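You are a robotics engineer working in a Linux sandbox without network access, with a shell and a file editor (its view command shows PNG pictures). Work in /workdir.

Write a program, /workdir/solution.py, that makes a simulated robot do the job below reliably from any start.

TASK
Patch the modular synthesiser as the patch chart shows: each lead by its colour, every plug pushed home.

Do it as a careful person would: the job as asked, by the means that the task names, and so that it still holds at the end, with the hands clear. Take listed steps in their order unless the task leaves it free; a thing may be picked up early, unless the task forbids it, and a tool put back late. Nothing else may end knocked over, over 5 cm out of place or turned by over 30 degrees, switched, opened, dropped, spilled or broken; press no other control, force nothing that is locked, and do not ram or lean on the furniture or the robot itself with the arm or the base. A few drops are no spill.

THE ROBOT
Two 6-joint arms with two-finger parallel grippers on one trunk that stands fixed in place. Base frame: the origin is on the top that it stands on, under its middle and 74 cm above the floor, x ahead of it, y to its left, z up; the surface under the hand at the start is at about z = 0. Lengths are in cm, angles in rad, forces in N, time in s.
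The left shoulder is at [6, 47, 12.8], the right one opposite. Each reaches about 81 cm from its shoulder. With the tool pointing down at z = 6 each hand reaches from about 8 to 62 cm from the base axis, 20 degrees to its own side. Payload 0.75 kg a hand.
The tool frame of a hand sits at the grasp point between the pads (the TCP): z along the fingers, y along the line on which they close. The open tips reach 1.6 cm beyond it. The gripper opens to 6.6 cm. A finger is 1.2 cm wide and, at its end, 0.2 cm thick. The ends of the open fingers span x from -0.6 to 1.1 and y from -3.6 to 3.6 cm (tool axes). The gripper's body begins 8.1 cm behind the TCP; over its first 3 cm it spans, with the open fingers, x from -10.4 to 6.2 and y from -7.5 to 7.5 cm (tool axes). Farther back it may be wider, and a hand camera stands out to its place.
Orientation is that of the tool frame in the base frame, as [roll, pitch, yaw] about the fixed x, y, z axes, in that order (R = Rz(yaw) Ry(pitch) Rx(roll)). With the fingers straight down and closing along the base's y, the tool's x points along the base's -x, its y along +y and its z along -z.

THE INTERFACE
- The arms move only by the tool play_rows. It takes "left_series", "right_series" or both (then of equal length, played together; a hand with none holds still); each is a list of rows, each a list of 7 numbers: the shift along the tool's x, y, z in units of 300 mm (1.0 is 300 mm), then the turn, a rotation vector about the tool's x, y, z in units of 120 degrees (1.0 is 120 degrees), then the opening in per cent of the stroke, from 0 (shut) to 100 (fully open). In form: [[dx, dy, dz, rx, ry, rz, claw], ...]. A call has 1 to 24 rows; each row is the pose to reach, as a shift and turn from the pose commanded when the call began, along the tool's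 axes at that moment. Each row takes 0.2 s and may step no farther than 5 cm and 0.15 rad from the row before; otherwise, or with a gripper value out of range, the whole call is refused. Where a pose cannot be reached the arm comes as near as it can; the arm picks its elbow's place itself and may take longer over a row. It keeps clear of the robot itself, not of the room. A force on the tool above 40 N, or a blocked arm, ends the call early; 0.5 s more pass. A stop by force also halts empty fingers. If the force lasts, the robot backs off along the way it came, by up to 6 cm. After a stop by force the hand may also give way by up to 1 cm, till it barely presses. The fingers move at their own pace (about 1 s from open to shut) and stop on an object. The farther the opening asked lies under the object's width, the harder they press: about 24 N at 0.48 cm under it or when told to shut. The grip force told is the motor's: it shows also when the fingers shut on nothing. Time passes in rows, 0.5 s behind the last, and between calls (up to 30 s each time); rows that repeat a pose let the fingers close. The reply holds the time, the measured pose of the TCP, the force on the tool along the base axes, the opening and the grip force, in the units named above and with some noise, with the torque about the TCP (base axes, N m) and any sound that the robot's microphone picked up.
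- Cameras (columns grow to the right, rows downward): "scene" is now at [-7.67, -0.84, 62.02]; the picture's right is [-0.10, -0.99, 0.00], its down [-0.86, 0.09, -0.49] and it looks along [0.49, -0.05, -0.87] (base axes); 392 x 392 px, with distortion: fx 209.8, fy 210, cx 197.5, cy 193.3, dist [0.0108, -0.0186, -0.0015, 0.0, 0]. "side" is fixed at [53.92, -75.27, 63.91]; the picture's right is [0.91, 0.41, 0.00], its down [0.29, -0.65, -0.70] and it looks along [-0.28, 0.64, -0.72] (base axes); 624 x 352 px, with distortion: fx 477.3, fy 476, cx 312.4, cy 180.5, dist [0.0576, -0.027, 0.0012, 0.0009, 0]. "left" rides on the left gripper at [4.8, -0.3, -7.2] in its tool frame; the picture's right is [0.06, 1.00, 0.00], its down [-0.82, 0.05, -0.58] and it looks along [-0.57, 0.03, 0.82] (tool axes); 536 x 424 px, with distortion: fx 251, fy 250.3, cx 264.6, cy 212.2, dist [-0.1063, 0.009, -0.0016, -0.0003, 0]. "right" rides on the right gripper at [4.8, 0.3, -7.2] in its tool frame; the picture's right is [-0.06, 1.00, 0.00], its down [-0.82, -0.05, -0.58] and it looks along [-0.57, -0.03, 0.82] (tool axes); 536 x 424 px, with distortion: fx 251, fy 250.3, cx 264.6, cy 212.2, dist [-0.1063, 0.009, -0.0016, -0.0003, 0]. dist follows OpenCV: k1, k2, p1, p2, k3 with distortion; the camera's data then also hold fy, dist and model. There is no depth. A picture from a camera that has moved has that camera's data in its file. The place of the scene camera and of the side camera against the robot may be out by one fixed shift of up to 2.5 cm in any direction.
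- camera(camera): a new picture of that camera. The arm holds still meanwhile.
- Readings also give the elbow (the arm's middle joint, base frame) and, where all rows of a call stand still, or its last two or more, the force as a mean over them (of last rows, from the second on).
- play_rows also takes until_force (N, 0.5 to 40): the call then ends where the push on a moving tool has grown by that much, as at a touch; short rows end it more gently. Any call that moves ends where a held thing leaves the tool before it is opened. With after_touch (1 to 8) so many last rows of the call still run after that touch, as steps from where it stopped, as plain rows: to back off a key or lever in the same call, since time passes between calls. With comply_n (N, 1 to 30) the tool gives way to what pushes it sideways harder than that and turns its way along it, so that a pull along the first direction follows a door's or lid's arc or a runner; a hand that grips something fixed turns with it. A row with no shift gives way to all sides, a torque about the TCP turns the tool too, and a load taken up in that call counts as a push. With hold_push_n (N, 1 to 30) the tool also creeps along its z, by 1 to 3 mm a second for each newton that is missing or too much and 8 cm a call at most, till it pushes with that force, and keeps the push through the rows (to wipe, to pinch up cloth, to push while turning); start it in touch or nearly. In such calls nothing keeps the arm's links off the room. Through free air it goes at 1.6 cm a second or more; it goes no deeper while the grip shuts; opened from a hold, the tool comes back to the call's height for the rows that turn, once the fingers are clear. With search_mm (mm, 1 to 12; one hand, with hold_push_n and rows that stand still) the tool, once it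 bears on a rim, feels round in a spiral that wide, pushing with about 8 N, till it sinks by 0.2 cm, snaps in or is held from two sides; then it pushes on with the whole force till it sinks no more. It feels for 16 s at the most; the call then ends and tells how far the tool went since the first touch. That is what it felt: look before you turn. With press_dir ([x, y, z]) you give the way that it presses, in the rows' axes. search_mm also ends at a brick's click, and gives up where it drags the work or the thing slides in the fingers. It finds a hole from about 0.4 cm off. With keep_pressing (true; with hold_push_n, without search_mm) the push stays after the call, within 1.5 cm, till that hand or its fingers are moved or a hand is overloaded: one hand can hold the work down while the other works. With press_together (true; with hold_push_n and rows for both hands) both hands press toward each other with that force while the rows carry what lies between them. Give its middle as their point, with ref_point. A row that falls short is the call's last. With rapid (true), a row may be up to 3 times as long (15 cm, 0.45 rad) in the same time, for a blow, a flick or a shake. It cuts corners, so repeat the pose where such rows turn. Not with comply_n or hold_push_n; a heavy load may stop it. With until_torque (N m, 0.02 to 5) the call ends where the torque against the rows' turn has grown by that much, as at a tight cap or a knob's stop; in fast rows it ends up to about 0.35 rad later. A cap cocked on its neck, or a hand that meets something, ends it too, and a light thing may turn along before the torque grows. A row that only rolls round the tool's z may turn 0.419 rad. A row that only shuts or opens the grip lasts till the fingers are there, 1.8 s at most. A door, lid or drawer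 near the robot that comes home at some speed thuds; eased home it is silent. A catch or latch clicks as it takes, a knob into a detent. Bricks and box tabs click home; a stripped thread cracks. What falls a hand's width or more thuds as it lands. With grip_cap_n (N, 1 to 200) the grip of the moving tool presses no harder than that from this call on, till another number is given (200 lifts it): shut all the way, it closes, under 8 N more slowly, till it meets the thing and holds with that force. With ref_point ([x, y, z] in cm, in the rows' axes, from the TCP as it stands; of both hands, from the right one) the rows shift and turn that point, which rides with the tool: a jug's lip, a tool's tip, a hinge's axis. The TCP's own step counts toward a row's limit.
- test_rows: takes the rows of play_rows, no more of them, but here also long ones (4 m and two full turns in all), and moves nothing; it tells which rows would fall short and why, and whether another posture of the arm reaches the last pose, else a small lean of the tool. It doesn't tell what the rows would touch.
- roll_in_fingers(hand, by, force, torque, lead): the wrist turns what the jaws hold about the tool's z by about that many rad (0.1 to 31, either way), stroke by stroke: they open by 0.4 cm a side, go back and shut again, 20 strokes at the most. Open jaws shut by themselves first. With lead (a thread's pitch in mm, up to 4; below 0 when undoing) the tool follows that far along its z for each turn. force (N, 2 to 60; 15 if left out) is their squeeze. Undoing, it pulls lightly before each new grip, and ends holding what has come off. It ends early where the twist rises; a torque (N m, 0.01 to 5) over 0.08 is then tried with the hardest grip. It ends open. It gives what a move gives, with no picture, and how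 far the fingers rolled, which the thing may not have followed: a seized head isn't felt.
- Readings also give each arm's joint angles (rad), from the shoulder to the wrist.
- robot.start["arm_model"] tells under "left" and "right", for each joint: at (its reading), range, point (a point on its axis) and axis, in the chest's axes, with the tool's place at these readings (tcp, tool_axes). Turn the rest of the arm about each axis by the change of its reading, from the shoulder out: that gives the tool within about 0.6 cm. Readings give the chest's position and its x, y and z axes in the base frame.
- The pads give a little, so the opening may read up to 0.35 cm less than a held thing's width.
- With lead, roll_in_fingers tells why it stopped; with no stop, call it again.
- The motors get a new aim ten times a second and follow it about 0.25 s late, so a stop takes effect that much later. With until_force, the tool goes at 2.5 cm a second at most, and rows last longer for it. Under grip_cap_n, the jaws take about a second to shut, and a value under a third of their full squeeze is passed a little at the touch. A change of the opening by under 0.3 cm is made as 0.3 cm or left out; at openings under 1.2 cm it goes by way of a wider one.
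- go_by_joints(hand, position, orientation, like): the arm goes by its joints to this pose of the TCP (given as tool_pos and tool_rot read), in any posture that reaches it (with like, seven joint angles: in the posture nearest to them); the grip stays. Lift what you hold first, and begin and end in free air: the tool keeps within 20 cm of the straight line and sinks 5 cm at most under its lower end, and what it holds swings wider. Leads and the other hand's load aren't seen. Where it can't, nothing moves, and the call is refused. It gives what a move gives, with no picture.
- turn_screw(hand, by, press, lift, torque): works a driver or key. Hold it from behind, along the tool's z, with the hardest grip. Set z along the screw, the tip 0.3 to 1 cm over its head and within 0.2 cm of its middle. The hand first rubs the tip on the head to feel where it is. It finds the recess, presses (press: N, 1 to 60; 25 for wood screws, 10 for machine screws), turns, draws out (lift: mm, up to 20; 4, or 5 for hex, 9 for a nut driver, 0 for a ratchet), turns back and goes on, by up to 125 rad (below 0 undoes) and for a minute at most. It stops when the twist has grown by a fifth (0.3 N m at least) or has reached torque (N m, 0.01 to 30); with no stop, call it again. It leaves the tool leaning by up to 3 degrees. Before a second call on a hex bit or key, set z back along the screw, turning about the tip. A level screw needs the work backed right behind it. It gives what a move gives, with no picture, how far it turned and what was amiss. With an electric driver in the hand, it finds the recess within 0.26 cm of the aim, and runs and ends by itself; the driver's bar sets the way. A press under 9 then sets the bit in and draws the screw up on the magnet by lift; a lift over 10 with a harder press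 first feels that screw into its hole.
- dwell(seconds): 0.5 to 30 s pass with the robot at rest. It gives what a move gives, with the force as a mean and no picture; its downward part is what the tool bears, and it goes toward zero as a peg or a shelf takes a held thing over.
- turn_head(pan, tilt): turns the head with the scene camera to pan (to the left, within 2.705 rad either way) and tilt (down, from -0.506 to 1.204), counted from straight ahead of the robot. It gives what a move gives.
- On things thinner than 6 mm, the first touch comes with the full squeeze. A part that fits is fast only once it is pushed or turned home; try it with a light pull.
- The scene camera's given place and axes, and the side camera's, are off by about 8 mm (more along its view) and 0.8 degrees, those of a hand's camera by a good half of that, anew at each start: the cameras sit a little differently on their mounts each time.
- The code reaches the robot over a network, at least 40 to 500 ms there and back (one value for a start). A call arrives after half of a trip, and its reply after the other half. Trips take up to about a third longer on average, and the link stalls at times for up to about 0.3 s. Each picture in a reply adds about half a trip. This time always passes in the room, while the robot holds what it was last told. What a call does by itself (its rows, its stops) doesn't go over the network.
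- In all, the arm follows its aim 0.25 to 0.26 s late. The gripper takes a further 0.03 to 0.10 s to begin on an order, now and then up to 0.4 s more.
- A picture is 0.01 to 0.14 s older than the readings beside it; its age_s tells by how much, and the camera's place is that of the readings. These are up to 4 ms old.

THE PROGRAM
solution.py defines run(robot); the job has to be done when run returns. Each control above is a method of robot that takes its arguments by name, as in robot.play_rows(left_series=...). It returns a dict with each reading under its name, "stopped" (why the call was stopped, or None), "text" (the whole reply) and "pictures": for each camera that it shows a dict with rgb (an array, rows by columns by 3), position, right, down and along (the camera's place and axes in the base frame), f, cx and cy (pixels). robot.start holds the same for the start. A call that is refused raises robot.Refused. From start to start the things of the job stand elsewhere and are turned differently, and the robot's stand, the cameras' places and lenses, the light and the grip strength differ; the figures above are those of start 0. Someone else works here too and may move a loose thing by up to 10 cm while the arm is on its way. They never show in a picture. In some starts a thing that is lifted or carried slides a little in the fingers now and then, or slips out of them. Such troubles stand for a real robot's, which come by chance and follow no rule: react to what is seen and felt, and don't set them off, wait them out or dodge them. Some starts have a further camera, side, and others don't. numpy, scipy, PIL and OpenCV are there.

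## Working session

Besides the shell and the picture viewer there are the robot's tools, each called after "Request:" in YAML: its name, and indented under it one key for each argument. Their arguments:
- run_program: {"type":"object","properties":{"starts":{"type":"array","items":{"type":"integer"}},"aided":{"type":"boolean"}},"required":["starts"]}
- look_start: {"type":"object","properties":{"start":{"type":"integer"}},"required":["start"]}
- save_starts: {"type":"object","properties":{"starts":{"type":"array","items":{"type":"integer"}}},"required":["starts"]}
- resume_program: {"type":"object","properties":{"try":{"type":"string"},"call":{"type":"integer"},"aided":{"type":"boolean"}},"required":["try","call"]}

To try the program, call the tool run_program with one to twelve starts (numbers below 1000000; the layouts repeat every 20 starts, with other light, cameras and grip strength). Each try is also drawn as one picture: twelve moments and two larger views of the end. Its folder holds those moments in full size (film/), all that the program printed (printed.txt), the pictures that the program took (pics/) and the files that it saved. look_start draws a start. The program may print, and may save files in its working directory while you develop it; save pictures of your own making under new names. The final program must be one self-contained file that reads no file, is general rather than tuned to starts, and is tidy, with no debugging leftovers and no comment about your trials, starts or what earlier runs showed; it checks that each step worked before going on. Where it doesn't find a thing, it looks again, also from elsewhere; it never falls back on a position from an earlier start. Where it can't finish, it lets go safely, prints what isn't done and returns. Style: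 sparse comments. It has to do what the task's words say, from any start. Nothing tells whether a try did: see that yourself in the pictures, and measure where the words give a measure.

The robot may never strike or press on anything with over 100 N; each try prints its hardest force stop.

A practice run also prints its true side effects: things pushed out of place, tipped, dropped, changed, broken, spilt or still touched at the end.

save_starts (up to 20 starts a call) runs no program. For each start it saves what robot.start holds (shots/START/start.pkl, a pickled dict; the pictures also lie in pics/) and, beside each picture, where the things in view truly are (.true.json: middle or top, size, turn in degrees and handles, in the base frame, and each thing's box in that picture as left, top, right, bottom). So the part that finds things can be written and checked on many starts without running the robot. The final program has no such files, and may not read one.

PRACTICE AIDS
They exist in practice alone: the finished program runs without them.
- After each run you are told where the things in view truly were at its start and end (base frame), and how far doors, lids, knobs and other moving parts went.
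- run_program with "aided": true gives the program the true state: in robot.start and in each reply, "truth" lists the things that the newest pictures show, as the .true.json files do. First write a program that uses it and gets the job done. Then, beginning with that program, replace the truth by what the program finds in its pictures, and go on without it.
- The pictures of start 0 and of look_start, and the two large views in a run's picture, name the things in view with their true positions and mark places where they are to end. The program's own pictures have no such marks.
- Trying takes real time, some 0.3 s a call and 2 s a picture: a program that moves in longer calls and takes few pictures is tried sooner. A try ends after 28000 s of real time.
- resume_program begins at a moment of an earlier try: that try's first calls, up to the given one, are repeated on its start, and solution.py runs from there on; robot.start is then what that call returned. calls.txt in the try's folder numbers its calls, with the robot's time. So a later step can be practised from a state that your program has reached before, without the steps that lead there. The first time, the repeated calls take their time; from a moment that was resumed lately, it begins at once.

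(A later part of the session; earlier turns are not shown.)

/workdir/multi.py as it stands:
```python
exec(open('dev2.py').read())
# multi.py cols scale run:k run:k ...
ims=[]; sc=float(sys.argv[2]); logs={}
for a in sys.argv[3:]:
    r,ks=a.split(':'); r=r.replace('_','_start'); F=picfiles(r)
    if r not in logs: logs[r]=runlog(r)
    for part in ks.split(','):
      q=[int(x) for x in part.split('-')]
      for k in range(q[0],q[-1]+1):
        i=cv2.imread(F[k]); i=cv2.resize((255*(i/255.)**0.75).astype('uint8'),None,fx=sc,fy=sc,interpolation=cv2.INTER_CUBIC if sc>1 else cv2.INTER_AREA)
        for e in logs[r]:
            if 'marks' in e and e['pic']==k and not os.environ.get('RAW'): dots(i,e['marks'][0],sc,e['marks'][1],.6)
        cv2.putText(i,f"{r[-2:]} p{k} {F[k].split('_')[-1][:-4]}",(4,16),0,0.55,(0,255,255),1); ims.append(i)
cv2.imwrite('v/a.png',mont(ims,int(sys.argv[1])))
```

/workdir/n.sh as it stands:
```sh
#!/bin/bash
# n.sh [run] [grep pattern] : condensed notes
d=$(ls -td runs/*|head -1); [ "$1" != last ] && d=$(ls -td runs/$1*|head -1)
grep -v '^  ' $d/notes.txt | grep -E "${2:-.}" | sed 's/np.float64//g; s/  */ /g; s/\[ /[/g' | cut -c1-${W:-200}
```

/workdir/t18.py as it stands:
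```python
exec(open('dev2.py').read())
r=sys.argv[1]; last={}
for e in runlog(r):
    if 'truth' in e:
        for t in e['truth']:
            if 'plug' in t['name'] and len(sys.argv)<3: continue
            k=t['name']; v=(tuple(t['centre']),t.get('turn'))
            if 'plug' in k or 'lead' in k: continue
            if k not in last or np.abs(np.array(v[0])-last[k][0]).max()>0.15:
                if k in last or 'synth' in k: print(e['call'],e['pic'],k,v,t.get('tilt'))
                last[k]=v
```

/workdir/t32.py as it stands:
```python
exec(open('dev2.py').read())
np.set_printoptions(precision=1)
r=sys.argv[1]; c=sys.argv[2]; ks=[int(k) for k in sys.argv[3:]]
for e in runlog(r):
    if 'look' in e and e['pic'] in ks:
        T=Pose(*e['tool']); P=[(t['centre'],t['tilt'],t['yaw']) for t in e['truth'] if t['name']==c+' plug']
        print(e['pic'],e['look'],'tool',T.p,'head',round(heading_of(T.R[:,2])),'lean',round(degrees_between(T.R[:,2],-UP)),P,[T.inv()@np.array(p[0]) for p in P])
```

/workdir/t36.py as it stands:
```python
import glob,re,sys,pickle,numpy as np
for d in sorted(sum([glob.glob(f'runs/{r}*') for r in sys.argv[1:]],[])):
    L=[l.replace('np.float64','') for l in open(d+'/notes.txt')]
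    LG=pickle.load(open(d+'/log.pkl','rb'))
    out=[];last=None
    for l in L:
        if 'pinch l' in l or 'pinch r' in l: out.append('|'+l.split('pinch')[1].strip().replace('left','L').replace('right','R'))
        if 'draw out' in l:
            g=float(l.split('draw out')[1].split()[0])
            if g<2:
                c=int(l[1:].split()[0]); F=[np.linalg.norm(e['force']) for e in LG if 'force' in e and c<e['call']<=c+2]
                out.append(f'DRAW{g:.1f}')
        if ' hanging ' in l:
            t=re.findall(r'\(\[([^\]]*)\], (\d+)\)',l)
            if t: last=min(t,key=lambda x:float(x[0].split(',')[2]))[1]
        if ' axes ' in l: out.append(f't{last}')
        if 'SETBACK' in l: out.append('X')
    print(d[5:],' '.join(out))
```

Request:
run_program:
  starts: [93,95,101,88,84,87,90,92,96,97,91,89]
  aided: true

```text
start 93: the program ran to its end; ended at 905 s after 577 calls; force stops 0; side effects: none; picture: runs/031_start93/film.png
truly, at the start (base frame, cm): red synth lead middle [33.2, 24.3, 0.2]; red plug middle [25.3, 24.8, 0.5], turned 100.0 degrees; red plug middle [25.9, 21.2, 0.5], turned 100.0 degrees; yellow synth lead middle [27.0, -16.8, 0.2]; yellow plug middle [19.6, -14.2, 0.5], turned 84.0 degrees; yellow plug middle [19.2, -17.8, 0.5], turned 84.0 degrees; blue synth lead middle [36.2, 29.4, 0.2]; blue plug middle [28.6, 31.5, 0.5], turned 88.0 degrees; blue plug middle [28.5, 27.9, 0.5], turned 88.0 degrees; green synth lead middle [38.5, -33.3, 0.2]; green plug middle [30.9, -31.4, 0.5], turned 89.0 degrees; green plug middle [30.8, -35.0, 0.5], turned 89.0 degrees; purple synth lead middle [50.6, 17.9, 0.2]; purple plug middle [43.3, 21.0, 0.5], turned 80.0 degrees; purple plug middle [42.7,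 17.5, 0.5], turned 80.0 degrees; modular synthesiser middle [36.6, -3.4, 3.1], turned -98.0 degrees
truly, at the end (base frame, cm): red synth lead middle [37.6, 6.9, 13.7]; red plug middle [37.6, 4.3, 6.1], turned 167.0 degrees; red plug middle [38.5, 9.3, 6.1], turned 7.0 degrees; yellow synth lead middle [34.4, 4.6, 8.0]; yellow plug middle [36.7, -0.7, 6.1], turned 131.0 degrees; yellow plug middle [34.3, 10.0, 6.1], turned 42.0 degrees; blue synth lead middle [35.1, -0.4, 13.3]; blue plug middle [33.5, 5.0, 6.1], turned 120.0 degrees; blue plug middle [35.8, -5.7, 6.1], turned 63.0 degrees; green synth lead middle [31.8, -8.6, 12.2]; green plug middle [35.0, -10.7, 6.1], turned 126.0 degrees; green plug middle [31.7, -5.0, 6.1], turned -5.0 degrees; purple synth lead middle [33.5, -5.2, 13.0]; purple plug middle [32.6, 0.0, 6.1], turned 118.0 degrees; purple plug middle [30.8, -10.0, 6.1], turned 56.0 degrees; teal block middle [37.1, -47.8, 3.8], turned -93.0 degrees
All leads are patched.

start 95: the program ran to its end; ended at 1014 s after 552 calls; force stops 0; side effects: none; picture: runs/031_start95/film.png
truly, at the start (base frame, cm): red synth lead middle [25.0, 9.7, 0.2]; red plug middle [18.4, 14.1, 0.5], turned 70.0 degrees; red plug middle [17.2, 10.7, 0.5], turned 70.0 degrees; yellow synth lead middle [21.4, -21.4, 0.2]; yellow plug middle [15.1, -16.5, 0.5], turned 65.0 degrees; yellow plug middle [13.6, -19.8, 0.5], turned 65.0 degrees; blue synth lead middle [36.9, 26.2, 0.2]; blue plug middle [29.4, 28.7, 0.5], turned 85.0 degrees; blue plug middle [29.1, 25.1, 0.5], turned 85.0 degrees; green synth lead middle [34.3, -36.0, 0.2]; green plug middle [28.3, -30.8, 0.5], turned 62.0 degrees; green plug middle [26.7, -34.0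, 0.5], turned 62.0 degrees; purple synth lead middle [51.6, 22.1, 0.2]; purple plug middle [43.7, 22.5, 0.5], turned 100.0 degrees; purple plug middle [44.3, 18.9, 0.5], turned 100.0 degrees; modular synthesiser middle [35.7, -3.9, 3.1], turned -78.0 degrees
truly, at the end (base frame, cm): red synth lead middle [33.4, 5.9, 13.7]; red plug middle [34.4, 3.7, 6.1], turned 147.0 degrees; red plug middle [33.4, 8.7, 6.1], turned 7.0 degrees; yellow synth lead middle [31.6, 3.1, 13.2]; yellow plug middle [29.3, 7.8, 6.1], turned 101.0 degrees; yellow plug middle [35.4, -1.3, 6.1], turned 74.0 degrees; blue synth lead middle [33.2, -3.1, 10.2]; blue plug middle [36.5, -6.3, 6.1], turned -178.0 degrees; blue plug middle [30.3, 2.9, 6.1], turned 50.0 degrees; green synth lead middle [34.9, -11.5, 9.4]; green plug middle [37.5, -11.2, 6.1], turned 128.0 degrees; green plug middle [32.3, -7.1, 6.1], turned 11.0 degrees; purple synth lead middle [34.6, -6.5, 12.7]; purple plug middle [31.3, -2.1, 6.1], turned 118.0 degrees; purple plug middle [33.3, -12.1, 6.1], turned 89.0 degrees; teal block middle [37.1, -47.8, 3.8], turned -93.0 degrees
All leads are patched.

start 101: the program ran to its end; ended at 1016 s after 717 calls; force stops 0; side effects: none; picture: runs/031_start101/film.png
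truly, at the start (base frame, cm): red synth lead middle [40.8, 23.0, 0.2]; red plug middle [33.0, 21.4, 0.5], turned 115.0 degrees; red plug middle [34.6, 18.1, 0.5], turned 115.0 degrees; yellow synth lead middle [19.8, -18.8, 0.2]; yellow plug middle [12.2, -20.9, 0.5], turned 119.0 degrees; yellow plug middle [13.9, -24.1, 0.5], turned 119.0 degrees; blue synth lead middle [32.4, 20.8, 0.6]; blue plug middle [24.9, 22.9, 0.5], turned 86.0 degrees; blue plug middle [24.6, 19.3, 0.5], turned 86.0 degrees; green synth lead middle [47.2, -33.1, 0.2]; green plug middle [42.7, -29.3, 0.5], turned 73.0 degrees; green plug middle [41.6, -32.7, 0.5], turned 73.0 degrees; purple synth lead middle [57.2, 17.1, 0.2]; purple plug middle [49.4, 18.1, 0.5], turned 96.0 degrees; purple plug middle [49.7, 14.5, 0.5], turned 95.0 degrees; modular synthesiser middle [32.6, -3.9, 3.1], turned -102.0 degrees
truly, at the end (base frame, cm): red synth lead middle [38.3, 6.0, 11.9]; red plug middle [35.4, 8.5, 6.1], turned 91.0 degrees; red plug middle [34.3, 3.5, 6.1], turned 106.0 degrees; yellow synth lead middle [32.3, 4.8, 13.2]; yellow plug middle [33.3, -1.5, 6.1], turned -154.0 degrees; yellow plug middle [31.3, 9.4, 6.1], turned 21.0 degrees; blue synth lead middle [31.7, -1.3, 13.3]; blue plug middle [32.2, -6.4, 6.1], turned -146.0 degrees; blue plug middle [30.2, 4.4, 6.1], turned -27.0 degrees; green synth lead middle [31.6, -8.6, 11.8]; green plug middle [28.1, -5.5, 6.1], turned 75.0 degrees; green plug middle [31.1, -11.4, 6.1], turned 98.0 degrees; purple synth lead middle [27.1, -5.2, 13.1]; purple plug middle [27.0, -10.5, 6.1], turned -174.0 degrees; purple plug middle [29.2, -0.6, 6.1], turned 38.0 degrees; teal block middle [37.1, -47.8, 3.8], turned -93.0 degrees
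Setback: the held plug is not made out.
Setback: the held plug is not made out.
Setback: the hanging plug was missed.
Setback: the hanging plug was missed.
Setback: the hanging plug was missed.
Setback: the hanging plug was missed.
All leads are patched.

start 88: the program ran to its end; ended at 823 s after 584 calls; force stops 0; side effects: none; picture: runs/031_start88/film.png
truly, at the start (base frame, cm): red synth lead middle [21.0, 21.7, 0.2]; red plug middle [13.7, 18.5, 0.5], turned 127.0 degrees; red plug middle [15.9, 15.6, 0.5], turned 127.0 degrees; yellow synth lead middle [22.3, -21.7, 0.2]; yellow plug middle [14.4, -21.4, 0.5], turned 101.0 degrees; yellow plug middle [15.1, -24.9, 0.5], turned 101.0 degrees; blue synth lead middle [34.9, 32.0, 0.2]; blue plug middle [27.4, 29.6, 0.5], turned 121.0 degrees; blue plug middle [29.2, 26.5, 0.5], turned 121.0 degrees; green synth lead middle [42.2, -32.4, 0.2]; green plug middle [35.2, -28.9, 0.5], turned 86.0 degrees; green plug middle [35.0, -32.5, 0.5], turned 86.0 degrees; purple synth lead middle [56.2, 16.0, 0.2]; purple plug middle [48.8, 18.6, 0.5], turned 84.0 degrees; purple plug middle [48.4, 15.0, 0.5], turned 84.0 degrees; modular synthesiser middle [32.9, -1.2, 3.1], turned -89.0 degrees
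truly, at the end (base frame, cm): red synth lead middle [36.3, 9.4, 11.4]; red plug middle [32.8, 11.5, 6.1], turned 99.0 degrees; red plug middle [32.9, 6.4, 6.1], turned 100.0 degrees; yellow synth lead middle [29.4, 4.9, 9.6]; yellow plug middle [33.0, 1.3, 6.1], turned 142.0 degrees; yellow plug middle [28.7, 11.4, 6.1], turned -6.0 degrees; blue synth lead middle [31.4, 1.3, 13.3]; blue plug middle [28.7, 6.3, 6.1], turned 113.0 degrees; blue plug middle [33.0, -3.8, 6.1], turned 85.0 degrees; green synth lead middle [33.6, -6.4, 12.5]; green plug middle [28.8, -3.8, 6.1], turned 70.0 degrees; green plug middle [33.1, -8.9, 6.1], turned 101.0 degrees; purple synth lead middle [30.9, -3.7, 12.9]; purple plug middle [28.8, 1.2, 6.1], turned 109.0 degrees; purple plug middle [28.9, -8.9, 6.1], turned 91.0 degrees; teal block middle [37.1, -47.8, 3.8], turned -93.0 degrees
All leads are patched.

start 84: the program ran to its end; ended at 899 s after 603 calls; force stops 0; side effects: none; picture: runs/031_start84/film.png
truly, at the start (base frame, cm): red synth lead middle [24.7, 7.4, 0.2]; red plug middle [19.1, 13.0, 0.5], turned 59.0 degrees; red plug middle [17.2, 10.0, 0.5], turned 58.0 degrees; yellow synth lead middle [16.6, -20.0, 0.2]; yellow plug middle [10.6, -14.9, 0.5], turned 62.0 degrees; yellow plug middle [8.9, -18.1, 0.5], turned 62.0 degrees; blue synth lead middle [49.4, 27.9, 0.2]; blue plug middle [41.5, 28.9, 0.5], turned 96.0 degrees; blue plug middle [41.9, 25.3, 0.5], turned 96.0 degrees; green synth lead middle [42.7, -33.5, 0.2]; green plug middle [34.9, -32.1, 0.5], turned 93.0 degrees; green plug middle [35.1, -35.7, 0.5], turned 93.0 degrees; purple synth lead middle [56.7, 13.9, 0.2]; purple plug middle [50.2, 18.5,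 0.5], turned 68.0 degrees; purple plug middle [48.8, 15.1, 0.5], turned 68.0 degrees; modular synthesiser middle [32.4, -3.7, 3.1], turned -97.0 degrees
truly, at the end (base frame, cm): red synth lead middle [36.5, 6.3, 12.9]; red plug middle [34.1, 8.9, 6.1], turned 86.0 degrees; red plug middle [33.5, 3.8, 6.1], turned 4.0 degrees; yellow synth lead middle [31.5, 4.4, 13.3]; yellow plug middle [29.9, 9.4, 6.1], turned 87.0 degrees; yellow plug middle [32.9, -1.2, 6.1], turned 76.0 degrees; blue synth lead middle [31.2, -1.0, 13.3]; blue plug middle [29.3, 4.4, 6.1], turned 99.0 degrees; blue plug middle [32.2, -6.2, 6.1], turned 80.0 degrees; green synth lead middle [30.4, -8.7, 13.5]; green plug middle [31.6, -11.3, 6.1], turned 117.0 degrees; green plug middle [28.1, -5.7, 6.1], turned -7.0 degrees; purple synth lead middle [29.4, -5.7, 13.2]; purple plug middle [28.7, -0.7, 6.1], turned 94.0 degrees; purple plug middle [27.4, -10.7, 6.1], turned 79.0 degrees; teal block middle [37.1, -47.8, 3.8], turned -93.0 degrees
Setback: the panel is not made out.
All leads are patched.

start 87: the program ran to its end; ended at 1011 s after 550 calls; force stops 0; side effects: none; picture: runs/031_start87/film.png
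truly, at the start (base frame, cm): red synth lead middle [23.1, 18.6, 0.2]; red plug middle [15.7, 21.7, 0.5], turned 81.0 degrees; red plug middle [15.2, 18.1, 0.5], turned 81.0 degrees; yellow synth lead middle [18.8, -17.3, 0.2]; yellow plug middle [13.2, -11.4, 0.5], turned 71.0 degrees; yellow plug middle [12.0, -14.8, 0.5], turned 71.0 degrees; blue synth lead middle [33.5, 32.7, 0.2]; blue plug middle [25.7, 33.8, 0.5], turned 95.0 degrees; blue plug middle [26.0, 30.2, 0.5], turned 95.0 degrees; green synth lead middle [38.8, -30.1, 0.2]; green plug middle [31.1, -31.6, 0.5], turned 114.0 degrees; green plug middle [32.5, -34.9, 0.5], turned 114.0 degrees; purple synth lead middle [50.7, 17.6, 0.2]; purple plug middle [44.2, 22.1, 0.5], turned 68.0 degrees; purple plug middle [42.8, 18.8, 0.5], turned 68.0 degrees; modular synthesiser middle [31.7, -2.6, 3.1], turned -105.0 degrees
truly, at the end (base frame, cm): red synth lead middle [37.4, 7.1, 12.5]; red plug middle [35.1, 9.6, 6.1], turned 103.0 degrees; red plug middle [33.8, 4.7, 6.1], turned 77.0 degrees; yellow synth lead middle [31.9, 4.7, 13.2]; yellow plug middle [31.0, 10.7, 6.1], turned 52.0 degrees; yellow plug middle [32.5, -0.2, 6.1], turned 78.0 degrees; blue synth lead middle [29.6, -0.4, 9.4]; blue plug middle [31.2, -5.1, 6.1], turned 170.0 degrees; blue plug middle [29.7, 5.8, 6.1], turned 19.0 degrees; green synth lead middle [27.8, -7.8, 12.6]; green plug middle [29.9, -10.0, 6.1], turned 130.0 degrees; green plug middle [27.1, -4.0, 6.1], turned -3.0 degrees; purple synth lead middle [27.8, -3.8, 13.4]; purple plug middle [28.4, 0.9, 6.1], turned 101.0 degrees; purple plug middle [25.8, -8.9, 6.1], turned 93.0 degrees; teal block middle [37.1, -47.8, 3.8], turned -93.0 degrees
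Setback: the plug is not home.
All leads are patched.

start 90: the program ran to its end; ended at 999 s after 562 calls; force stops 0; side effects: none; picture: runs/031_start90/film.png
truly, at the start (base frame, cm): red synth lead middle [19.5, 20.1, 0.3]; red plug middle [11.5, 19.7, 0.5], turned 106.0 degrees; red plug middle [12.5, 16.3, 0.5], turned 106.0 degrees; yellow synth lead middle [34.5, -15.9, 0.3]; yellow plug middle [27.1, -18.6, 0.5], turned 123.0 degrees; yellow plug middle [29.1, -21.6, 0.5], turned 123.0 degrees; blue synth lead middle [43.2, 34.3, 0.2]; blue plug middle [37.2, 39.4, 0.5], turned 63.0 degrees; blue plug middle [35.6, 36.2, 0.5], turned 62.0 degrees; green synth lead middle [40.3, -26.7, 0.2]; green plug middle [32.5, -25.8, 0.5], turned 96.0 degrees; green plug middle [32.9, -29.4, 0.5], turned 96.0 degrees; purple synth lead middle [52.3, 22.3, 0.2]; purple plug middle [45.7, 26.6, 0.5], turned 70.0 degrees; purple plug middle [44.5, 23.2, 0.5], turned 70.0 degrees; modular synthesiser middle [31.2, 3.6, 3.1], turned -85.0 degrees
truly, at the end (base frame, cm): red synth lead middle [26.7, 14.6, 9.1]; red plug middle [30.6, 11.1, 6.1], turned -146.0 degrees; red plug middle [30.2, 16.2, 6.1], turned 74.0 degrees; yellow synth lead middle [26.9, 9.6, 11.6]; yellow plug middle [31.0, 6.1, 6.1], turned 156.0 degrees; yellow plug middle [26.0, 15.8, 6.1], turned 8.0 degrees; blue synth lead middle [28.8, 4.7, 10.4]; blue plug middle [31.4, 1.0, 6.1], turned 177.0 degrees; blue plug middle [26.4, 10.8, 6.1], turned 63.0 degrees; green synth lead middle [31.5, -1.2, 13.1]; green plug middle [27.2, 0.7, 6.1], turned 116.0 degrees; green plug middle [31.8, -4.1, 6.1], turned 69.0 degrees; purple synth lead middle [29.2,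 0.9, 12.9]; purple plug middle [26.8, 5.7, 6.1], turned 114.0 degrees; purple plug middle [27.7, -4.4, 6.1], turned 69.0 degrees; teal block middle [37.1, -42.8, 3.8], turned -93.0 degrees
All leads are patched.

start 92: the program ran to its end; ended at 810 s after 601 calls; force stops 0; side effects: none; picture: runs/031_start92/film.png
truly, at the start (base frame, cm): red synth lead middle [33.9, 18.3, 0.2]; red plug middle [26.6, 21.4, 0.5], turned 80.0 degrees; red plug middle [26.0, 17.9, 0.5], turned 80.0 degrees; yellow synth lead middle [18.6, -19.3, 0.2]; yellow plug middle [10.7, -21.0, 0.5], turned 129.0 degrees; yellow plug middle [13.0, -23.8, 0.5], turned 129.0 degrees; blue synth lead middle [51.2, 31.4, 0.2]; blue plug middle [43.3, 31.3, 0.5], turned 104.0 degrees; blue plug middle [44.1, 27.8, 0.5], turned 104.0 degrees; green synth lead middle [35.1, -29.9, 0.2]; green plug middle [27.3, -28.8, 0.5], turned 95.0 degrees; green plug middle [27.6, -32.4, 0.5], turned 95.0 degrees; purple synth lead middle [56.2, 16.7, 0.2]; purple plug middle [49.5, 20.9, 0.5], turned 71.0 degrees; purple plug middle [48.3, 17.5, 0.5], turned 71.0 degrees; modular synthesiser middle [30.6, -2.9, 3.1], turned -113.0 degrees
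truly, at the end (base frame, cm): red synth lead middle [37.2, 6.3, 13.0]; red plug middle [35.6, 8.8, 6.1], turned 90.0 degrees; red plug middle [33.7, 4.1, 6.1], turned 78.0 degrees; yellow synth lead middle [31.5, 5.4, 13.3]; yellow plug middle [31.7, -0.6, 6.1], turned 143.0 degrees; yellow plug middle [31.8, 10.4, 6.1], turned -60.0 degrees; blue synth lead middle [30.4, 0.1, 13.3]; blue plug middle [29.8, 5.7, 6.1], turned 100.0 degrees; blue plug middle [29.7, -5.3, 6.1], turned 94.0 degrees; green synth lead middle [26.8, -7.4, 13.4]; green plug middle [27.8, -10.0, 6.1], turned 107.0 degrees; green plug middle [25.9, -3.6, 6.1], turned -3.0 degrees; purple synth lead middle [26.9, -3.6, 13.3]; purple plug middle [27.8, 1.0, 6.1], turned 87.0 degrees; purple plug middle [23.9, -8.3, 6.1], turned 116.0 degrees; teal block middle [37.1, -47.8, 3.8], turned -93.0 degrees
All leads are patched.

start 96: the program ran to its end; ended at 826 s after 565 calls; force stops 0; side effects: none; picture: runs/031_start96/film.png
truly, at the start (base frame, cm): red synth lead middle [28.6, 19.1, 0.2]; red plug middle [21.9, 23.3, 0.5], turned 71.0 degrees; red plug middle [20.7, 19.9, 0.5], turned 71.0 degrees; yellow synth lead middle [23.6, -17.9, 0.2]; yellow plug middle [15.8, -15.7, 0.5], turned 103.0 degrees; yellow plug middle [16.6, -19.2, 0.5], turned 103.0 degrees; blue synth lead middle [47.6, 26.0, 0.2]; blue plug middle [40.4, 28.9, 0.5], turned 77.0 degrees; blue plug middle [39.6, 25.4, 0.5], turned 77.0 degrees; green synth lead middle [32.0, -32.1, 0.2]; green plug middle [24.6, -29.5, 0.5], turned 84.0 degrees; green plug middle [24.2, -33.1, 0.5], turned 84.0 degrees; purple synth lead middle [54.3, 21.0, 0.2]; purple plug middle [46.8,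 23.4, 0.5], turned 85.0 degrees; purple plug middle [46.5, 19.8, 0.5], turned 85.0 degrees; modular synthesiser middle [34.7, -2.4, 3.1], turned -114.0 degrees
truly, at the end (base frame, cm): red synth lead middle [38.4, 7.4, 13.7]; red plug middle [37.8, 4.6, 6.1], turned 180.0 degrees; red plug middle [39.9, 9.3, 6.1], turned 13.0 degrees; yellow synth lead middle [35.8, 5.0, 13.3]; yellow plug middle [36.0, 10.9, 6.1], turned 38.0 degrees; yellow plug middle [35.8, -0.1, 6.1], turned 88.0 degrees; blue synth lead middle [33.1, 0.5, 13.1]; blue plug middle [33.8, -4.7, 6.1], turned -172.0 degrees; blue plug middle [34.0, 6.3, 6.1], turned 11.0 degrees; green synth lead middle [30.0, -7.0, 13.4]; green plug middle [31.7, -9.4, 6.1], turned 145.0 degrees; green plug middle [29.9, -3.0, 6.1], turned -23.0 degrees; purple synth lead middle [30.5, -3.0, 13.4]; purple plug middle [31.9, 1.6, 6.1], turned 96.0 degrees; purple plug middle [27.9, -7.7, 6.1], turned 85.0 degrees; teal block middle [37.1, -47.8, 3.8], turned -93.0 degrees
All leads are patched.

start 97: the program ran to its end; ended at 704 s after 516 calls; force stops 0; side effects: none; picture: runs/031_start97/film.png
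truly, at the start (base frame, cm): red synth lead middle [20.1, 14.1, 0.2]; red plug middle [15.2, 20.4, 0.5], turned 52.0 degrees; red plug middle [13.0, 17.5, 0.5], turned 52.0 degrees; yellow synth lead middle [19.3, -21.1, 0.2]; yellow plug middle [14.4, -14.9, 0.5], turned 51.0 degrees; yellow plug middle [12.1, -17.7, 0.5], turned 51.0 degrees; blue synth lead middle [46.0, 34.4, 0.2]; blue plug middle [38.2, 33.2, 0.5], turned 112.0 degrees; blue plug middle [39.5, 29.9, 0.5], turned 112.0 degrees; green synth lead middle [30.2, -35.5, 0.2]; green plug middle [22.9, -32.5, 0.5], turned 81.0 degrees; green plug middle [22.4, -36.0, 0.5], turned 81.0 degrees; purple synth lead middle [48.9, 20.3, 0.2]; purple plug middle [41.0, 20.1, 0.5], turned 104.0 degrees; purple plug middle [41.9, 16.6, 0.5], turned 104.0 degrees; modular synthesiser middle [29.1, -3.0, 3.1], turned -93.0 degrees
truly, at the end (base frame, cm): red synth lead middle [28.2, 7.4, 13.5]; red plug middle [29.5, 4.5, 6.1], turned 172.0 degrees; red plug middle [29.8, 9.6, 6.1], turned 0.0 degrees; yellow synth lead middle [27.5, 4.7, 13.3]; yellow plug middle [25.6, 9.8, 6.1], turned 80.0 degrees; yellow plug middle [29.2, -0.5, 6.1], turned 77.0 degrees; blue synth lead middle [27.4, -0.5, 13.3]; blue plug middle [25.3, 4.7, 6.1], turned 98.0 degrees; blue plug middle [29.0, -5.6, 6.1], turned 95.0 degrees; green synth lead middle [27.5, -7.9, 13.5]; green plug middle [28.7, -10.7, 6.1], turned 122.0 degrees; green plug middle [24.8, -5.4, 6.1], turned -15.0 degrees; purple synth lead middle [26.4, -5.3, 13.1]; purple plug middle [25.1, -0.3, 6.1], turned 101.0 degrees; purple plug middle [24.5, -10.5, 6.1], turned 91.0 degrees; teal block middle [37.1, -47.8, 3.8], turned -93.0 degrees
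All leads are patched.

start 91: the program ran to its end; ended at 810 s after 568 calls; force stops 0; side effects: none; picture: runs/031_start91/film.png
truly, at the start (base frame, cm): red synth lead middle [26.9, 25.4, 0.2]; red plug middle [19.5, 28.1, 0.5], turned 83.0 degrees; red plug middle [19.1, 24.6, 0.5], turned 83.0 degrees; yellow synth lead middle [24.8, -12.0, 0.2]; yellow plug middle [18.5, -7.4, 0.5], turned 67.0 degrees; yellow plug middle [17.0, -10.7, 0.5], turned 67.0 degrees; blue synth lead middle [47.1, 33.2, 0.2]; blue plug middle [39.3, 34.5, 0.5], turned 94.0 degrees; blue plug middle [39.5, 30.9, 0.5], turned 94.0 degrees; green synth lead middle [31.1, -30.1, 0.2]; green plug middle [23.5, -28.1, 0.5], turned 88.0 degrees; green plug middle [23.4, -31.7, 0.5], turned 88.0 degrees; purple synth lead middle [53.5, 26.8, 0.2]; purple plug middle [45.6, 26.8, 0.5], turned 103.0 degrees; purple plug middle [46.4, 23.3, 0.5], turned 103.0 degrees; modular synthesiser middle [36.1, 3.0, 3.1], turned -87.0 degrees
truly, at the end (base frame, cm): red synth lead middle [34.9, 13.2, 13.6]; red plug middle [35.9, 10.6, 6.1], turned -167.0 degrees; red plug middle [35.6, 15.7, 6.1], turned 46.0 degrees; yellow synth lead middle [33.9, 11.1, 13.1]; yellow plug middle [31.4, 15.5, 6.1], turned 69.0 degrees; yellow plug middle [36.1, 5.5, 6.1], turned 87.0 degrees; blue synth lead middle [33.5, 5.0, 13.1]; blue plug middle [36.3, 0.5, 6.1], turned -169.0 degrees; blue plug middle [31.7, 10.4, 6.1], turned 68.0 degrees; green synth lead middle [34.5, -2.6, 13.5]; green plug middle [36.6, -4.6, 6.1], turned 119.0 degrees; green plug middle [32.1, 0.3, 6.1], turned -4.0 degrees; purple synth lead middle [33.2, 0.4, 13.3]; purple plug middle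 [31.9, 5.3, 6.1], turned 108.0 degrees; purple plug middle [32.4, -4.8, 6.1], turned 96.0 degrees; teal block middle [37.1, -42.8, 3.8], turned -93.0 degrees
All leads are patched.

start 89: the program ran to its end; ended at 929 s after 598 calls; force stops 0; side effects: none; picture: runs/031_start89/film.png
truly, at the start (base frame, cm): red synth lead middle [23.6, 15.5, 0.2]; red plug middle [15.7, 16.2, 0.5], turned 99.0 degrees; red plug middle [16.3, 12.7, 0.5], turned 99.0 degrees; yellow synth lead middle [36.2, -25.9, 0.2]; yellow plug middle [28.5, -24.0, 0.5], turned 89.0 degrees; yellow plug middle [28.5, -27.6, 0.5], turned 89.0 degrees; blue synth lead middle [28.1, 32.2, 0.2]; blue plug middle [20.3, 30.9, 0.5], turned 113.0 degrees; blue plug middle [21.7, 27.5, 0.5], turned 113.0 degrees; green synth lead middle [39.7, -37.4, 0.2]; green plug middle [31.9, -36.4, 0.5], turned 96.0 degrees; green plug middle [32.2, -39.9, 0.5], turned 96.0 degrees; purple synth lead middle [58.1, 16.7, 0.2]; purple plug middle [50.6, 19.4, 0.5], turned 83.0 degrees; purple plug middle [50.2, 15.8, 0.5], turned 83.0 degrees; modular synthesiser middle [34.5, -3.9, 3.1], turned -92.0 degrees
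truly, at the end (base frame, cm): red synth lead middle [36.0, 7.0, 12.9]; red plug middle [35.0, 8.7, 6.1], turned 115.0 degrees; red plug middle [34.9, 3.7, 6.1], turned 83.0 degrees; yellow synth lead middle [33.2, 3.8, 13.3]; yellow plug middle [30.8, 8.9, 6.1], turned 77.0 degrees; yellow plug middle [34.7, -1.4, 6.1], turned 92.0 degrees; blue synth lead middle [32.2, -2.5, 10.4]; blue plug middle [34.5, -6.5, 6.1], turned 177.0 degrees; blue plug middle [30.7, 3.8, 6.1], turned 60.0 degrees; green synth lead middle [32.4, -9.4, 13.5]; green plug middle [34.3, -11.6, 6.1], turned 154.0 degrees; green plug middle [30.3, -6.3, 6.1], turned 1.0 degrees; purple synth lead middle [31.1, -6.1, 13.4]; purple plug middle [30.5, -1.3, 6.1], turned 109.0 degrees; purple plug middle [30.2, -11.4, 6.1], turned 85.0 degrees; teal block middle [37.1, -47.8, 3.8], turned -93.0 degrees
All leads are patched.
```

```bash
cd /workdir; python3 t36.py 031; grep -c 'WATCH ANEW' runs/031*/notes.txt; grep -c 'wide turn' runs/031*/notes.txt | cut -d: -f2 | xargs; grep -c 'NO SNAP' runs/031*/notes.txt | cut -d: -f2 | xargs; cat runs/031_start89/printed.txt; ls runs/031_start89 | grep -v state_; for s in 93 95 101 88 84 87 90 92 96 97 91 89; do python3 t18.py 031_start$s | tail -n +1 | grep synth | sed -n '1p;$p' | cut -c1-120; done
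```

```text
031_start101 |L 1 -10 t6 t15 |R 1 0 DRAW0.0 t33 t9 |R 1 0 t9 t7 X t10 X t12 |R 1 10 t3 X t2 X t2 X |R 1 0 t3 X t2 t12 |L 1 0 t7 t9
031_start84 |L 1 10 DRAW0.0 t5 t13 |R 1 0 t11 t15 |L 1 0 t6 t17 X |R 1 0 t6 t11 |L 1 20 t7 t9
031_start87 |L 1 0 t7 t11 |R 1 0 DRAW0.7 t20 t12 |L 1 0 t8 t8 X |R 1 0 t8 t7 |L 1 0 t7 t11
031_start88 |L 1 0 t7 t14 |R 1 0 DRAW1.8 t8 t6 |L 1 0 t7 t13 |R 1 0 t14 t13 |L 1 0 t7 t13
031_start89 |L 1 0 t7 t11 |R 1 0 t7 t10 |L 1 -10 t8 t12 |R 1 0 t9 t8 |L 1 0 t7 t6
031_start90 |L 1 0 DRAW0.0 t7 t11 |R 1 10 DRAW0.2 t8 t7 |L 1 -10 t7 t13 |R 1 0 t7 t14 |L 1 20 t7 t7
031_start91 |L 1 0 t8 t10 |R 1 0 DRAW2.0 t6 t16 |L 1 0 t9 t13 |R 1 0 t8 t11 |L 1 0 t7 t13
031_start92 |L 1 0 t7 t9 |R 1 -10 DRAW0.0 t5 t15 |L 1 0 t8 t10 |R 1 0 t8 t7 |L 1 10 t7 t9
031_start93 |L 1 0 t8 t8 |R 1 0 DRAW0.0 t19 t15 |L 1 0 t7 t9 |R 1 0 t8 t10 |L 1 0 t7 t10
031_start95 |L 1 0 DRAW0.0 t19 t7 |R 1 0 t7 t14 |L 1 0 t8 t9 |R 1 0 t8 t9 |L 1 0 t7 t13
031_start96 |L 1 0 t8 t9 |R 1 0 DRAW0.0 t20 t9 |L 1 0 t5 t8 |R 1 0 t8 t9 |L 1 0 t7 t13
031_start97 |L 1 0 DRAW0.9 t20 t12 |R 1 0 t7 t14 |L 1 0 t7 t14 |R 1 -20 t8 t16 |L 1 0 t7 t12
runs/031_start101/notes.txt:0
runs/031_start84/notes.txt:1
runs/031_start87/notes.txt:0
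runs/031_start88/notes.txt:1
runs/031_start89/notes.txt:0
runs/031_start90/notes.txt:0
runs/031_start91/notes.txt:0
runs/031_start92/notes.txt:0
runs/031_start93/notes.txt:0
runs/031_start95/notes.txt:0
runs/031_start96/notes.txt:0
runs/031_start97/notes.txt:1
0 0 0 0 0 0 0 0 0 0 1 0
0 1 1 1 4 0 0 1 1 1 1 0
All leads are patched.
calls.txt
film
film.png
log.pkl
notes.txt
pics
printed.txt
solution.py
1 1 modular synthesiser ((36.6, -3.4, 3.1), None) 0
136 43 modular synthesiser ((36.2, -3.2, 3.1), None) 0
1 1 modular synthesiser ((35.7, -3.9, 3.1), None) 0
520 151 modular synthesiser ((35.9, -3.8, 3.1), None) 0
1 1 modular synthesiser ((32.6, -3.9, 3.1), None) 0
1 1 modular synthesiser ((32.6, -3.9, 3.1), None) 0
1 1 modular synthesiser ((32.9, -1.2, 3.1), None) 0
1 1 modular synthesiser ((32.9, -1.2, 3.1), None) 0
1 1 modular synthesiser ((32.4, -3.7, 3.1), None) 0
1 1 modular synthesiser ((32.4, -3.7, 3.1), None) 0
1 1 modular synthesiser ((31.7, -2.6, 3.1), None) 0
1 1 modular synthesiser ((31.7, -2.6, 3.1), None) 0
1 1 modular synthesiser ((31.2, 3.6, 3.1), None) 0
1 1 modular synthesiser ((31.2, 3.6, 3.1), None) 0
1 1 modular synthesiser ((30.6, -2.9, 3.1), None) 0
1 1 modular synthesiser ((30.6, -2.9, 3.1), None) 0
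1 1 modular synthesiser ((34.7, -2.4, 3.1), None) 0
1 1 modular synthesiser ((34.7, -2.4, 3.1), None) 0
1 1 modular synthesiser ((29.1, -3.0, 3.1), None) 0
1 1 modular synthesiser ((29.1, -3.0, 3.1), None) 0
1 1 modular synthesiser ((36.1, 3.0, 3.1), None) 0
1 1 modular synthesiser ((36.1, 3.0, 3.1), None) 0
1 1 modular synthesiser ((34.5, -3.9, 3.1), None) 0
1 1 modular synthesiser ((34.5, -3.9, 3.1), None) 0
```

```bash
cd /workdir && W=215 ./n.sh 031_start101 'SETBACK|axes|take|draw|pinch|CHECK|plug |WATCH|wide|HOVER|NO SNAP|leaning' | grep -n -B12 -A3 SETBACK | cut -c1-215 | head -120
```

```text
68-[271 p84] take 0.45 0.01 7.11
69-[274 p85] taken 0.77 [1.21 -0. 2.14] 51.08
70-[274 p85] CHECKPOINT blue t 391.5
71-[278 p85] CHECKPOINT blue t 401.4
72-[286 p89] axes 39.79 52.55 [0.68 0.44 0.59]
73-[286 p89] take 3.18 0.17 7.96
74-[288 p90] take 3.07 0.0 5.04
75-[291 p91] taken 0.77 [1.69 0. 2.2 ] 49.07
76-[291 p91] CHECKPOINT blue t 415.2
77-[295 p91] CHECKPOINT over (3, 0) t 424.9
78-[297 p93] plug [(0.23973650329585222), (0.5470898038732115)] in hand [2. 0.06 1.71] [0.73 0.02 0.68] face [2.31 -4.06 4.99] axis [-0.04 0.08] [([28.1, -5.4, 11.1], 5), ([37.6, -3.7, 12.5], 9)]
79-[297 p93] plug [(0.24087978915801037), (0.5267816971795994)] in hand [2. 0.06 1.71] [0.73 0.02 0.69] face [2.31 -4.05 4.99] axis [-0.04 0.09] [([28.1, -5.4, 11.1], 5), ([37.6, -3.7, 12.5], 9)]
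80:[297 p93] SETBACK the held plug is not made out
81-[297 p93] CHECKPOINT blue t 424.9
82-[301 p93] CHECKPOINT blue t 436.1
83-[309 p97] axes 41.28 55.3 [0.69 0.38 0.61]
84-[309 p97] take 3.04 0.16 8.9
85-[311 p98] take 3.08 0.01 6.05
86-[314 p99] taken 0.83 [1.76 0. 2.26] 48.44
87-[314 p99] CHECKPOINT blue t 449.8
88-[318 p99] CHECKPOINT over (3, 0) t 459.4
89-[320 p101] plug [(0.46657156939890765), (0.425618975913166)] in hand [1.89 0.05 1.76] [0.72 0.06 0.69] face [2.64 -3.92 5.06] axis [-0.09 0.07] [([28.1, -5.7, 11.2], 7), ([35.5, 1.3, 15.1], 6)]
90-[325 p103] plug [(0.38676787944015906), (0.30853815997985895)] in hand [1.89 0.02 1.85] [0.73 0.03 0.69] face [2.29 0.38 1.89] axis [0.04 0.02] [([32.4, -6.2, 8.1], 1), ([35.5, 1.3, 14.9], 7)]
91-[325 p103] plug [(0.38693002450105013), (0.3085198904223249)] in hand [1.89 0.02 1.85] [0.73 0.03 0.69] face [2.29 0.38 1.89] axis [0.04 0.02] [([32.4, -6.2, 8.1], 1), ([35.5, 1.3, 14.9], 7)]
92:[325 p103] SETBACK the held plug is not made out
93-[325 p103] CHECKPOINT blue t 465.3
94-[329 p103] CHECKPOINT blue t 476.3
95-[337 p107] axes 42.67 58.06 [0.7 0.39 0.59]
--
110-[384 p120] HOVER [0.06 -0.07 0.6 ] 1.18 angle 40.59
111-[398 p121] CHECKPOINT blue t 563.0
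112-[402 p123] pinch right 1 10
113-[409 p125] pinched 0.82 [-4.1 -3. 0.4] [0.01 0.16 0.21]
114-[410 p125] CHECKPOINT green t 585.0
115-[422 p130] axes -36.45 47.12 [0.76 -0.4 0.51]
116-[422 p130] take 3.0 0.2 7.22
117-[424 p131] take 2.63 0.01 4.58
118-[426 p132] leaning back
119-[426 p132] take 1.58 0.11 4.47
120-[428 p133] take 1.84 0.01 2.76
121-[431 p134] taken 0.0 [0.42 -0. 2.53] 62.32
122:[432 p134] SETBACK the hanging plug was missed
123-[432 p134] CHECKPOINT green t 614.4
124-[444 p140] axes -36.45 47.12 [0.77 -0.38 0.51]
125-[444 p140] take 2.94 0.21 7.32
126-[446 p141] take 2.66 0.01 4.56
127-[449 p142] taken 0.0 [1.88 -0. 2.11] 56.39
128:[450 p142] SETBACK the hanging plug was missed
129-[450 p142] CHECKPOINT green t 637.1
130-[460 p147] axes -36.45 47.12 [0.77 -0.38 0.51]
131-[460 p147] take 2.79 0.2 7.21
132-[462 p148] take 2.62 0.01 4.39
133-[464 p149] leaning back
134-[464 p149] take 1.33 0.1 4.68
135-[466 p150] take 1.77 0.01 3.08
136-[469 p151] taken 0.0 [0.92 0. 2.25] 62.46
137:[470 p151] SETBACK the hanging plug was missed
138-[477 p152] CHECKPOINT green t 679.2
139-[481 p154] pinch right 1 0
140-[488 p156] pinched 0.83 [0. -2.8 0.8] [0.04 0.07 0.37]
141-[489 p156] CHECKPOINT green t 701.6
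142-[500 p161] axes -36.45 47.12 [0.77 -0.4 0.49]
143-[500 p161] take 3.2 0.2 7.32
144-[502 p162] take 2.76 0.01 4.61
145-[504 p163] take 0.74 0.01 3.89
146-[506 p164] take 0.78 0.01 3.14
147-[509 p165] taken 0.0 [0.82 -0. 2.49] 57.08
148:[510 p165] SETBACK the hanging plug was missed
149-[510 p165] CHECKPOINT green t 730.0
150-[522 p171] axes -36.45 47.12 [0.77 -0.37 0.52]
151-[522 p171] take 2.84 0.21 7.75
```

```bash
cd /workdir && python3 multi.py 4 0.85 031_101:128,130-134,140-142,161-163 && python3 t32.py 031_start101 green 128 130 131 132 133 134 140 141 142 171 172 173 174; W=215 ./n.sh 031_start101 . | awk -F'[][ ]' '$2>=520 && $2<=535' | cut -c1-200
```

```text
128 left tool [16.   7.9 25.2] head -37 lean 31 [([19.1, 1.1, 26.5], 3, 87.0), ([20.2, -5.2, 40.5], 72, -171.0)] [array([-7.1,  1.3,  2.3]), array([-18.6,   5. ,  -7.2])]
130 left tool [14.1  4.8 27.3] head -32 lean 57 [([19.1, 1.1, 26.5], 3, 87.0), ([20.2, -5.2, 40.5], 72, -171.0)] [array([-2.7,  0.6,  5.6]), array([-17.5,   1.9,   1.5])]
131 left tool [16.9  4.3 27. ] head -37 lean 47 [([19.1, 1.1, 26.5], 3, 87.0), ([20.2, -5.2, 40.5], 72, -171.0)] [array([-2.5, -0.2,  3. ]), array([-16.5,   1.7,  -3.1])]
132 left tool [18.3  1.9 27.6] head -36 lean 47 [([19.6, -0.5, 26.7], 6, 80.0), ([20.2, -5.2, 40.5], 72, -171.0)] [array([-1.5, -0.6,  2.5]), array([-14. ,   1.8,  -4.6])]
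133 left tool [18.9  0.6 27.5] head -40 lean 52 [([20.1, -2.1, 26.8], 10, 80.0), ([20.2, -5.2, 40.5], 72, -171.0)] [array([-1.5, -0.7,  2.5]), array([-13.4,   2.2,  -4.2])]
134 left tool [19.5 -1.2 28. ] head -40 lean 53 [([20.4, -4.0, 27.6], 15, 68.0), ([20.2, -5.2, 40.5], 72, -171.0)] [array([-1.7, -1. ,  2.2]), array([-11.8,   2.4,  -5.1])]
140 left tool [14.3  4.9 27.2] head -32 lean 57 [([19.4, 1.2, 26.3], 2, 86.0), ([20.2, -5.1, 40.4], 72, -171.0)] [array([-2.6,  0.7,  5.8]), array([-17.4,   1.6,   1.4])]
141 left tool [17.1  4.5 26.9] head -37 lean 47 [([19.4, 1.2, 26.3], 2, 86.0), ([20.2, -5.1, 40.4], 72, -171.0)] [array([-2.5, -0.2,  3.2]), array([-16.5,   1.4,  -3.1])]
142 left tool [18.4  2.1 27.4] head -36 lean 47 [([19.3, -1.0, 26.2], 5, 85.0), ([20.2, -5.1, 40.4], 72, -171.0)] [array([-1.6, -1.4,  2.8]), array([-14.1,   1.6,  -4.6])]
171 left tool [14.5  5.5 25.6] head -32 lean 57 [([19.5, 1.7, 25.0], 2, 50.0), ([20.8, -5.2, 39.5], 48, -156.0)] [array([-2.9,  0.6,  5.5]), array([-18.5,   1.7,   1.5])]
172 left tool [17.1  4.9 25.7] head -37 lean 47 [([19.5, 1.7, 25.0], 2, 50.0), ([20.8, -5.2, 39.5], 48, -156.0)] [array([-2.4, -0.2,  3.3]), array([-17.2,   1.7,  -2.8])]
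173 left tool [18.7  2.6 25.9] head -37 lean 47 [([19.5, 1.7, 25.0], 2, 50.0), ([20.8, -5.2, 39.5], 48, -156.0)] [array([-0.2, -0.2,  1.4]), array([-15. ,   1.7,  -4.7])]
174 right tool [16.  -7.8 25.7] head 38 lean 32 [([20.8, 5.3, 36.8], 33, 11.0), ([20.0, -0.1, 22.4], 12, 139.0)] [array([-17.1,  -4.2,  -3.2]), array([-6.2, -0.3,  7. ])]
[520 p170] hanging 0.36 [19.37 2.64 23.88] [-0.02 0.03 -1. ] 0.96 [([19.5, 1.7, 25.0], 2), ([20.8, -5.2, 39.5], 48)]
[522 p171] hanging 0.36 [19.35 2.67 23.89] [-0.02 0.03 -1. ] 1.0 [([19.5, 1.7, 25.0], 2), ([20.8, -5.2, 39.5], 48)]
[522 p171] hanging 0.36 [19.36 2.66 23.85] [-0.16 0.13 -0.98] 0.94 [([19.5, 1.7, 25.0], 2), ([20.8, -5.2, 39.5], 48)]
[522 p171] axes -36.45 47.12 [0.77 -0.37 0.52]
[522 p171] take 2.84 0.21 7.75
[524 p172] hanging 0.36 [19.02 2.46 24.51] [-0.16 0.13 -0.98] 0.97 [([19.5, 1.7, 25.0], 2), ([20.8, -5.2, 39.5], 48)]
[524 p172] take 2.73 0.01 4.94
[526 p173] hanging 0.36 [19.31 2.43 24.7 ] [-0.17 0.12 -0.98] 0.79 [([19.5, 1.7, 25.0], 2), ([20.8, -5.2, 39.5], 48)]
[527 p173] taken 0.78 [1.58 0. 1.85] 56.02
[527 p173] CHECKPOINT green t 750.9
[531 p173] CHECKPOINT green t 760.8
[533 p174] hanging 0.36 [19.67 -0.49 21.81] [0.1 -0.01 -0.99] 0.98 [([20.8, 5.3, 36.8], 33), ([20.0, -0.1, 22.4], 12)]
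[535 p175] hanging 0.36 [19.64 -0.53 21.81] [0.11 0.03 -0.99] 0.96 [([20.8, 5.3, 36.8], 33), ([20.0, -0.1, 22.4], 12)]
```

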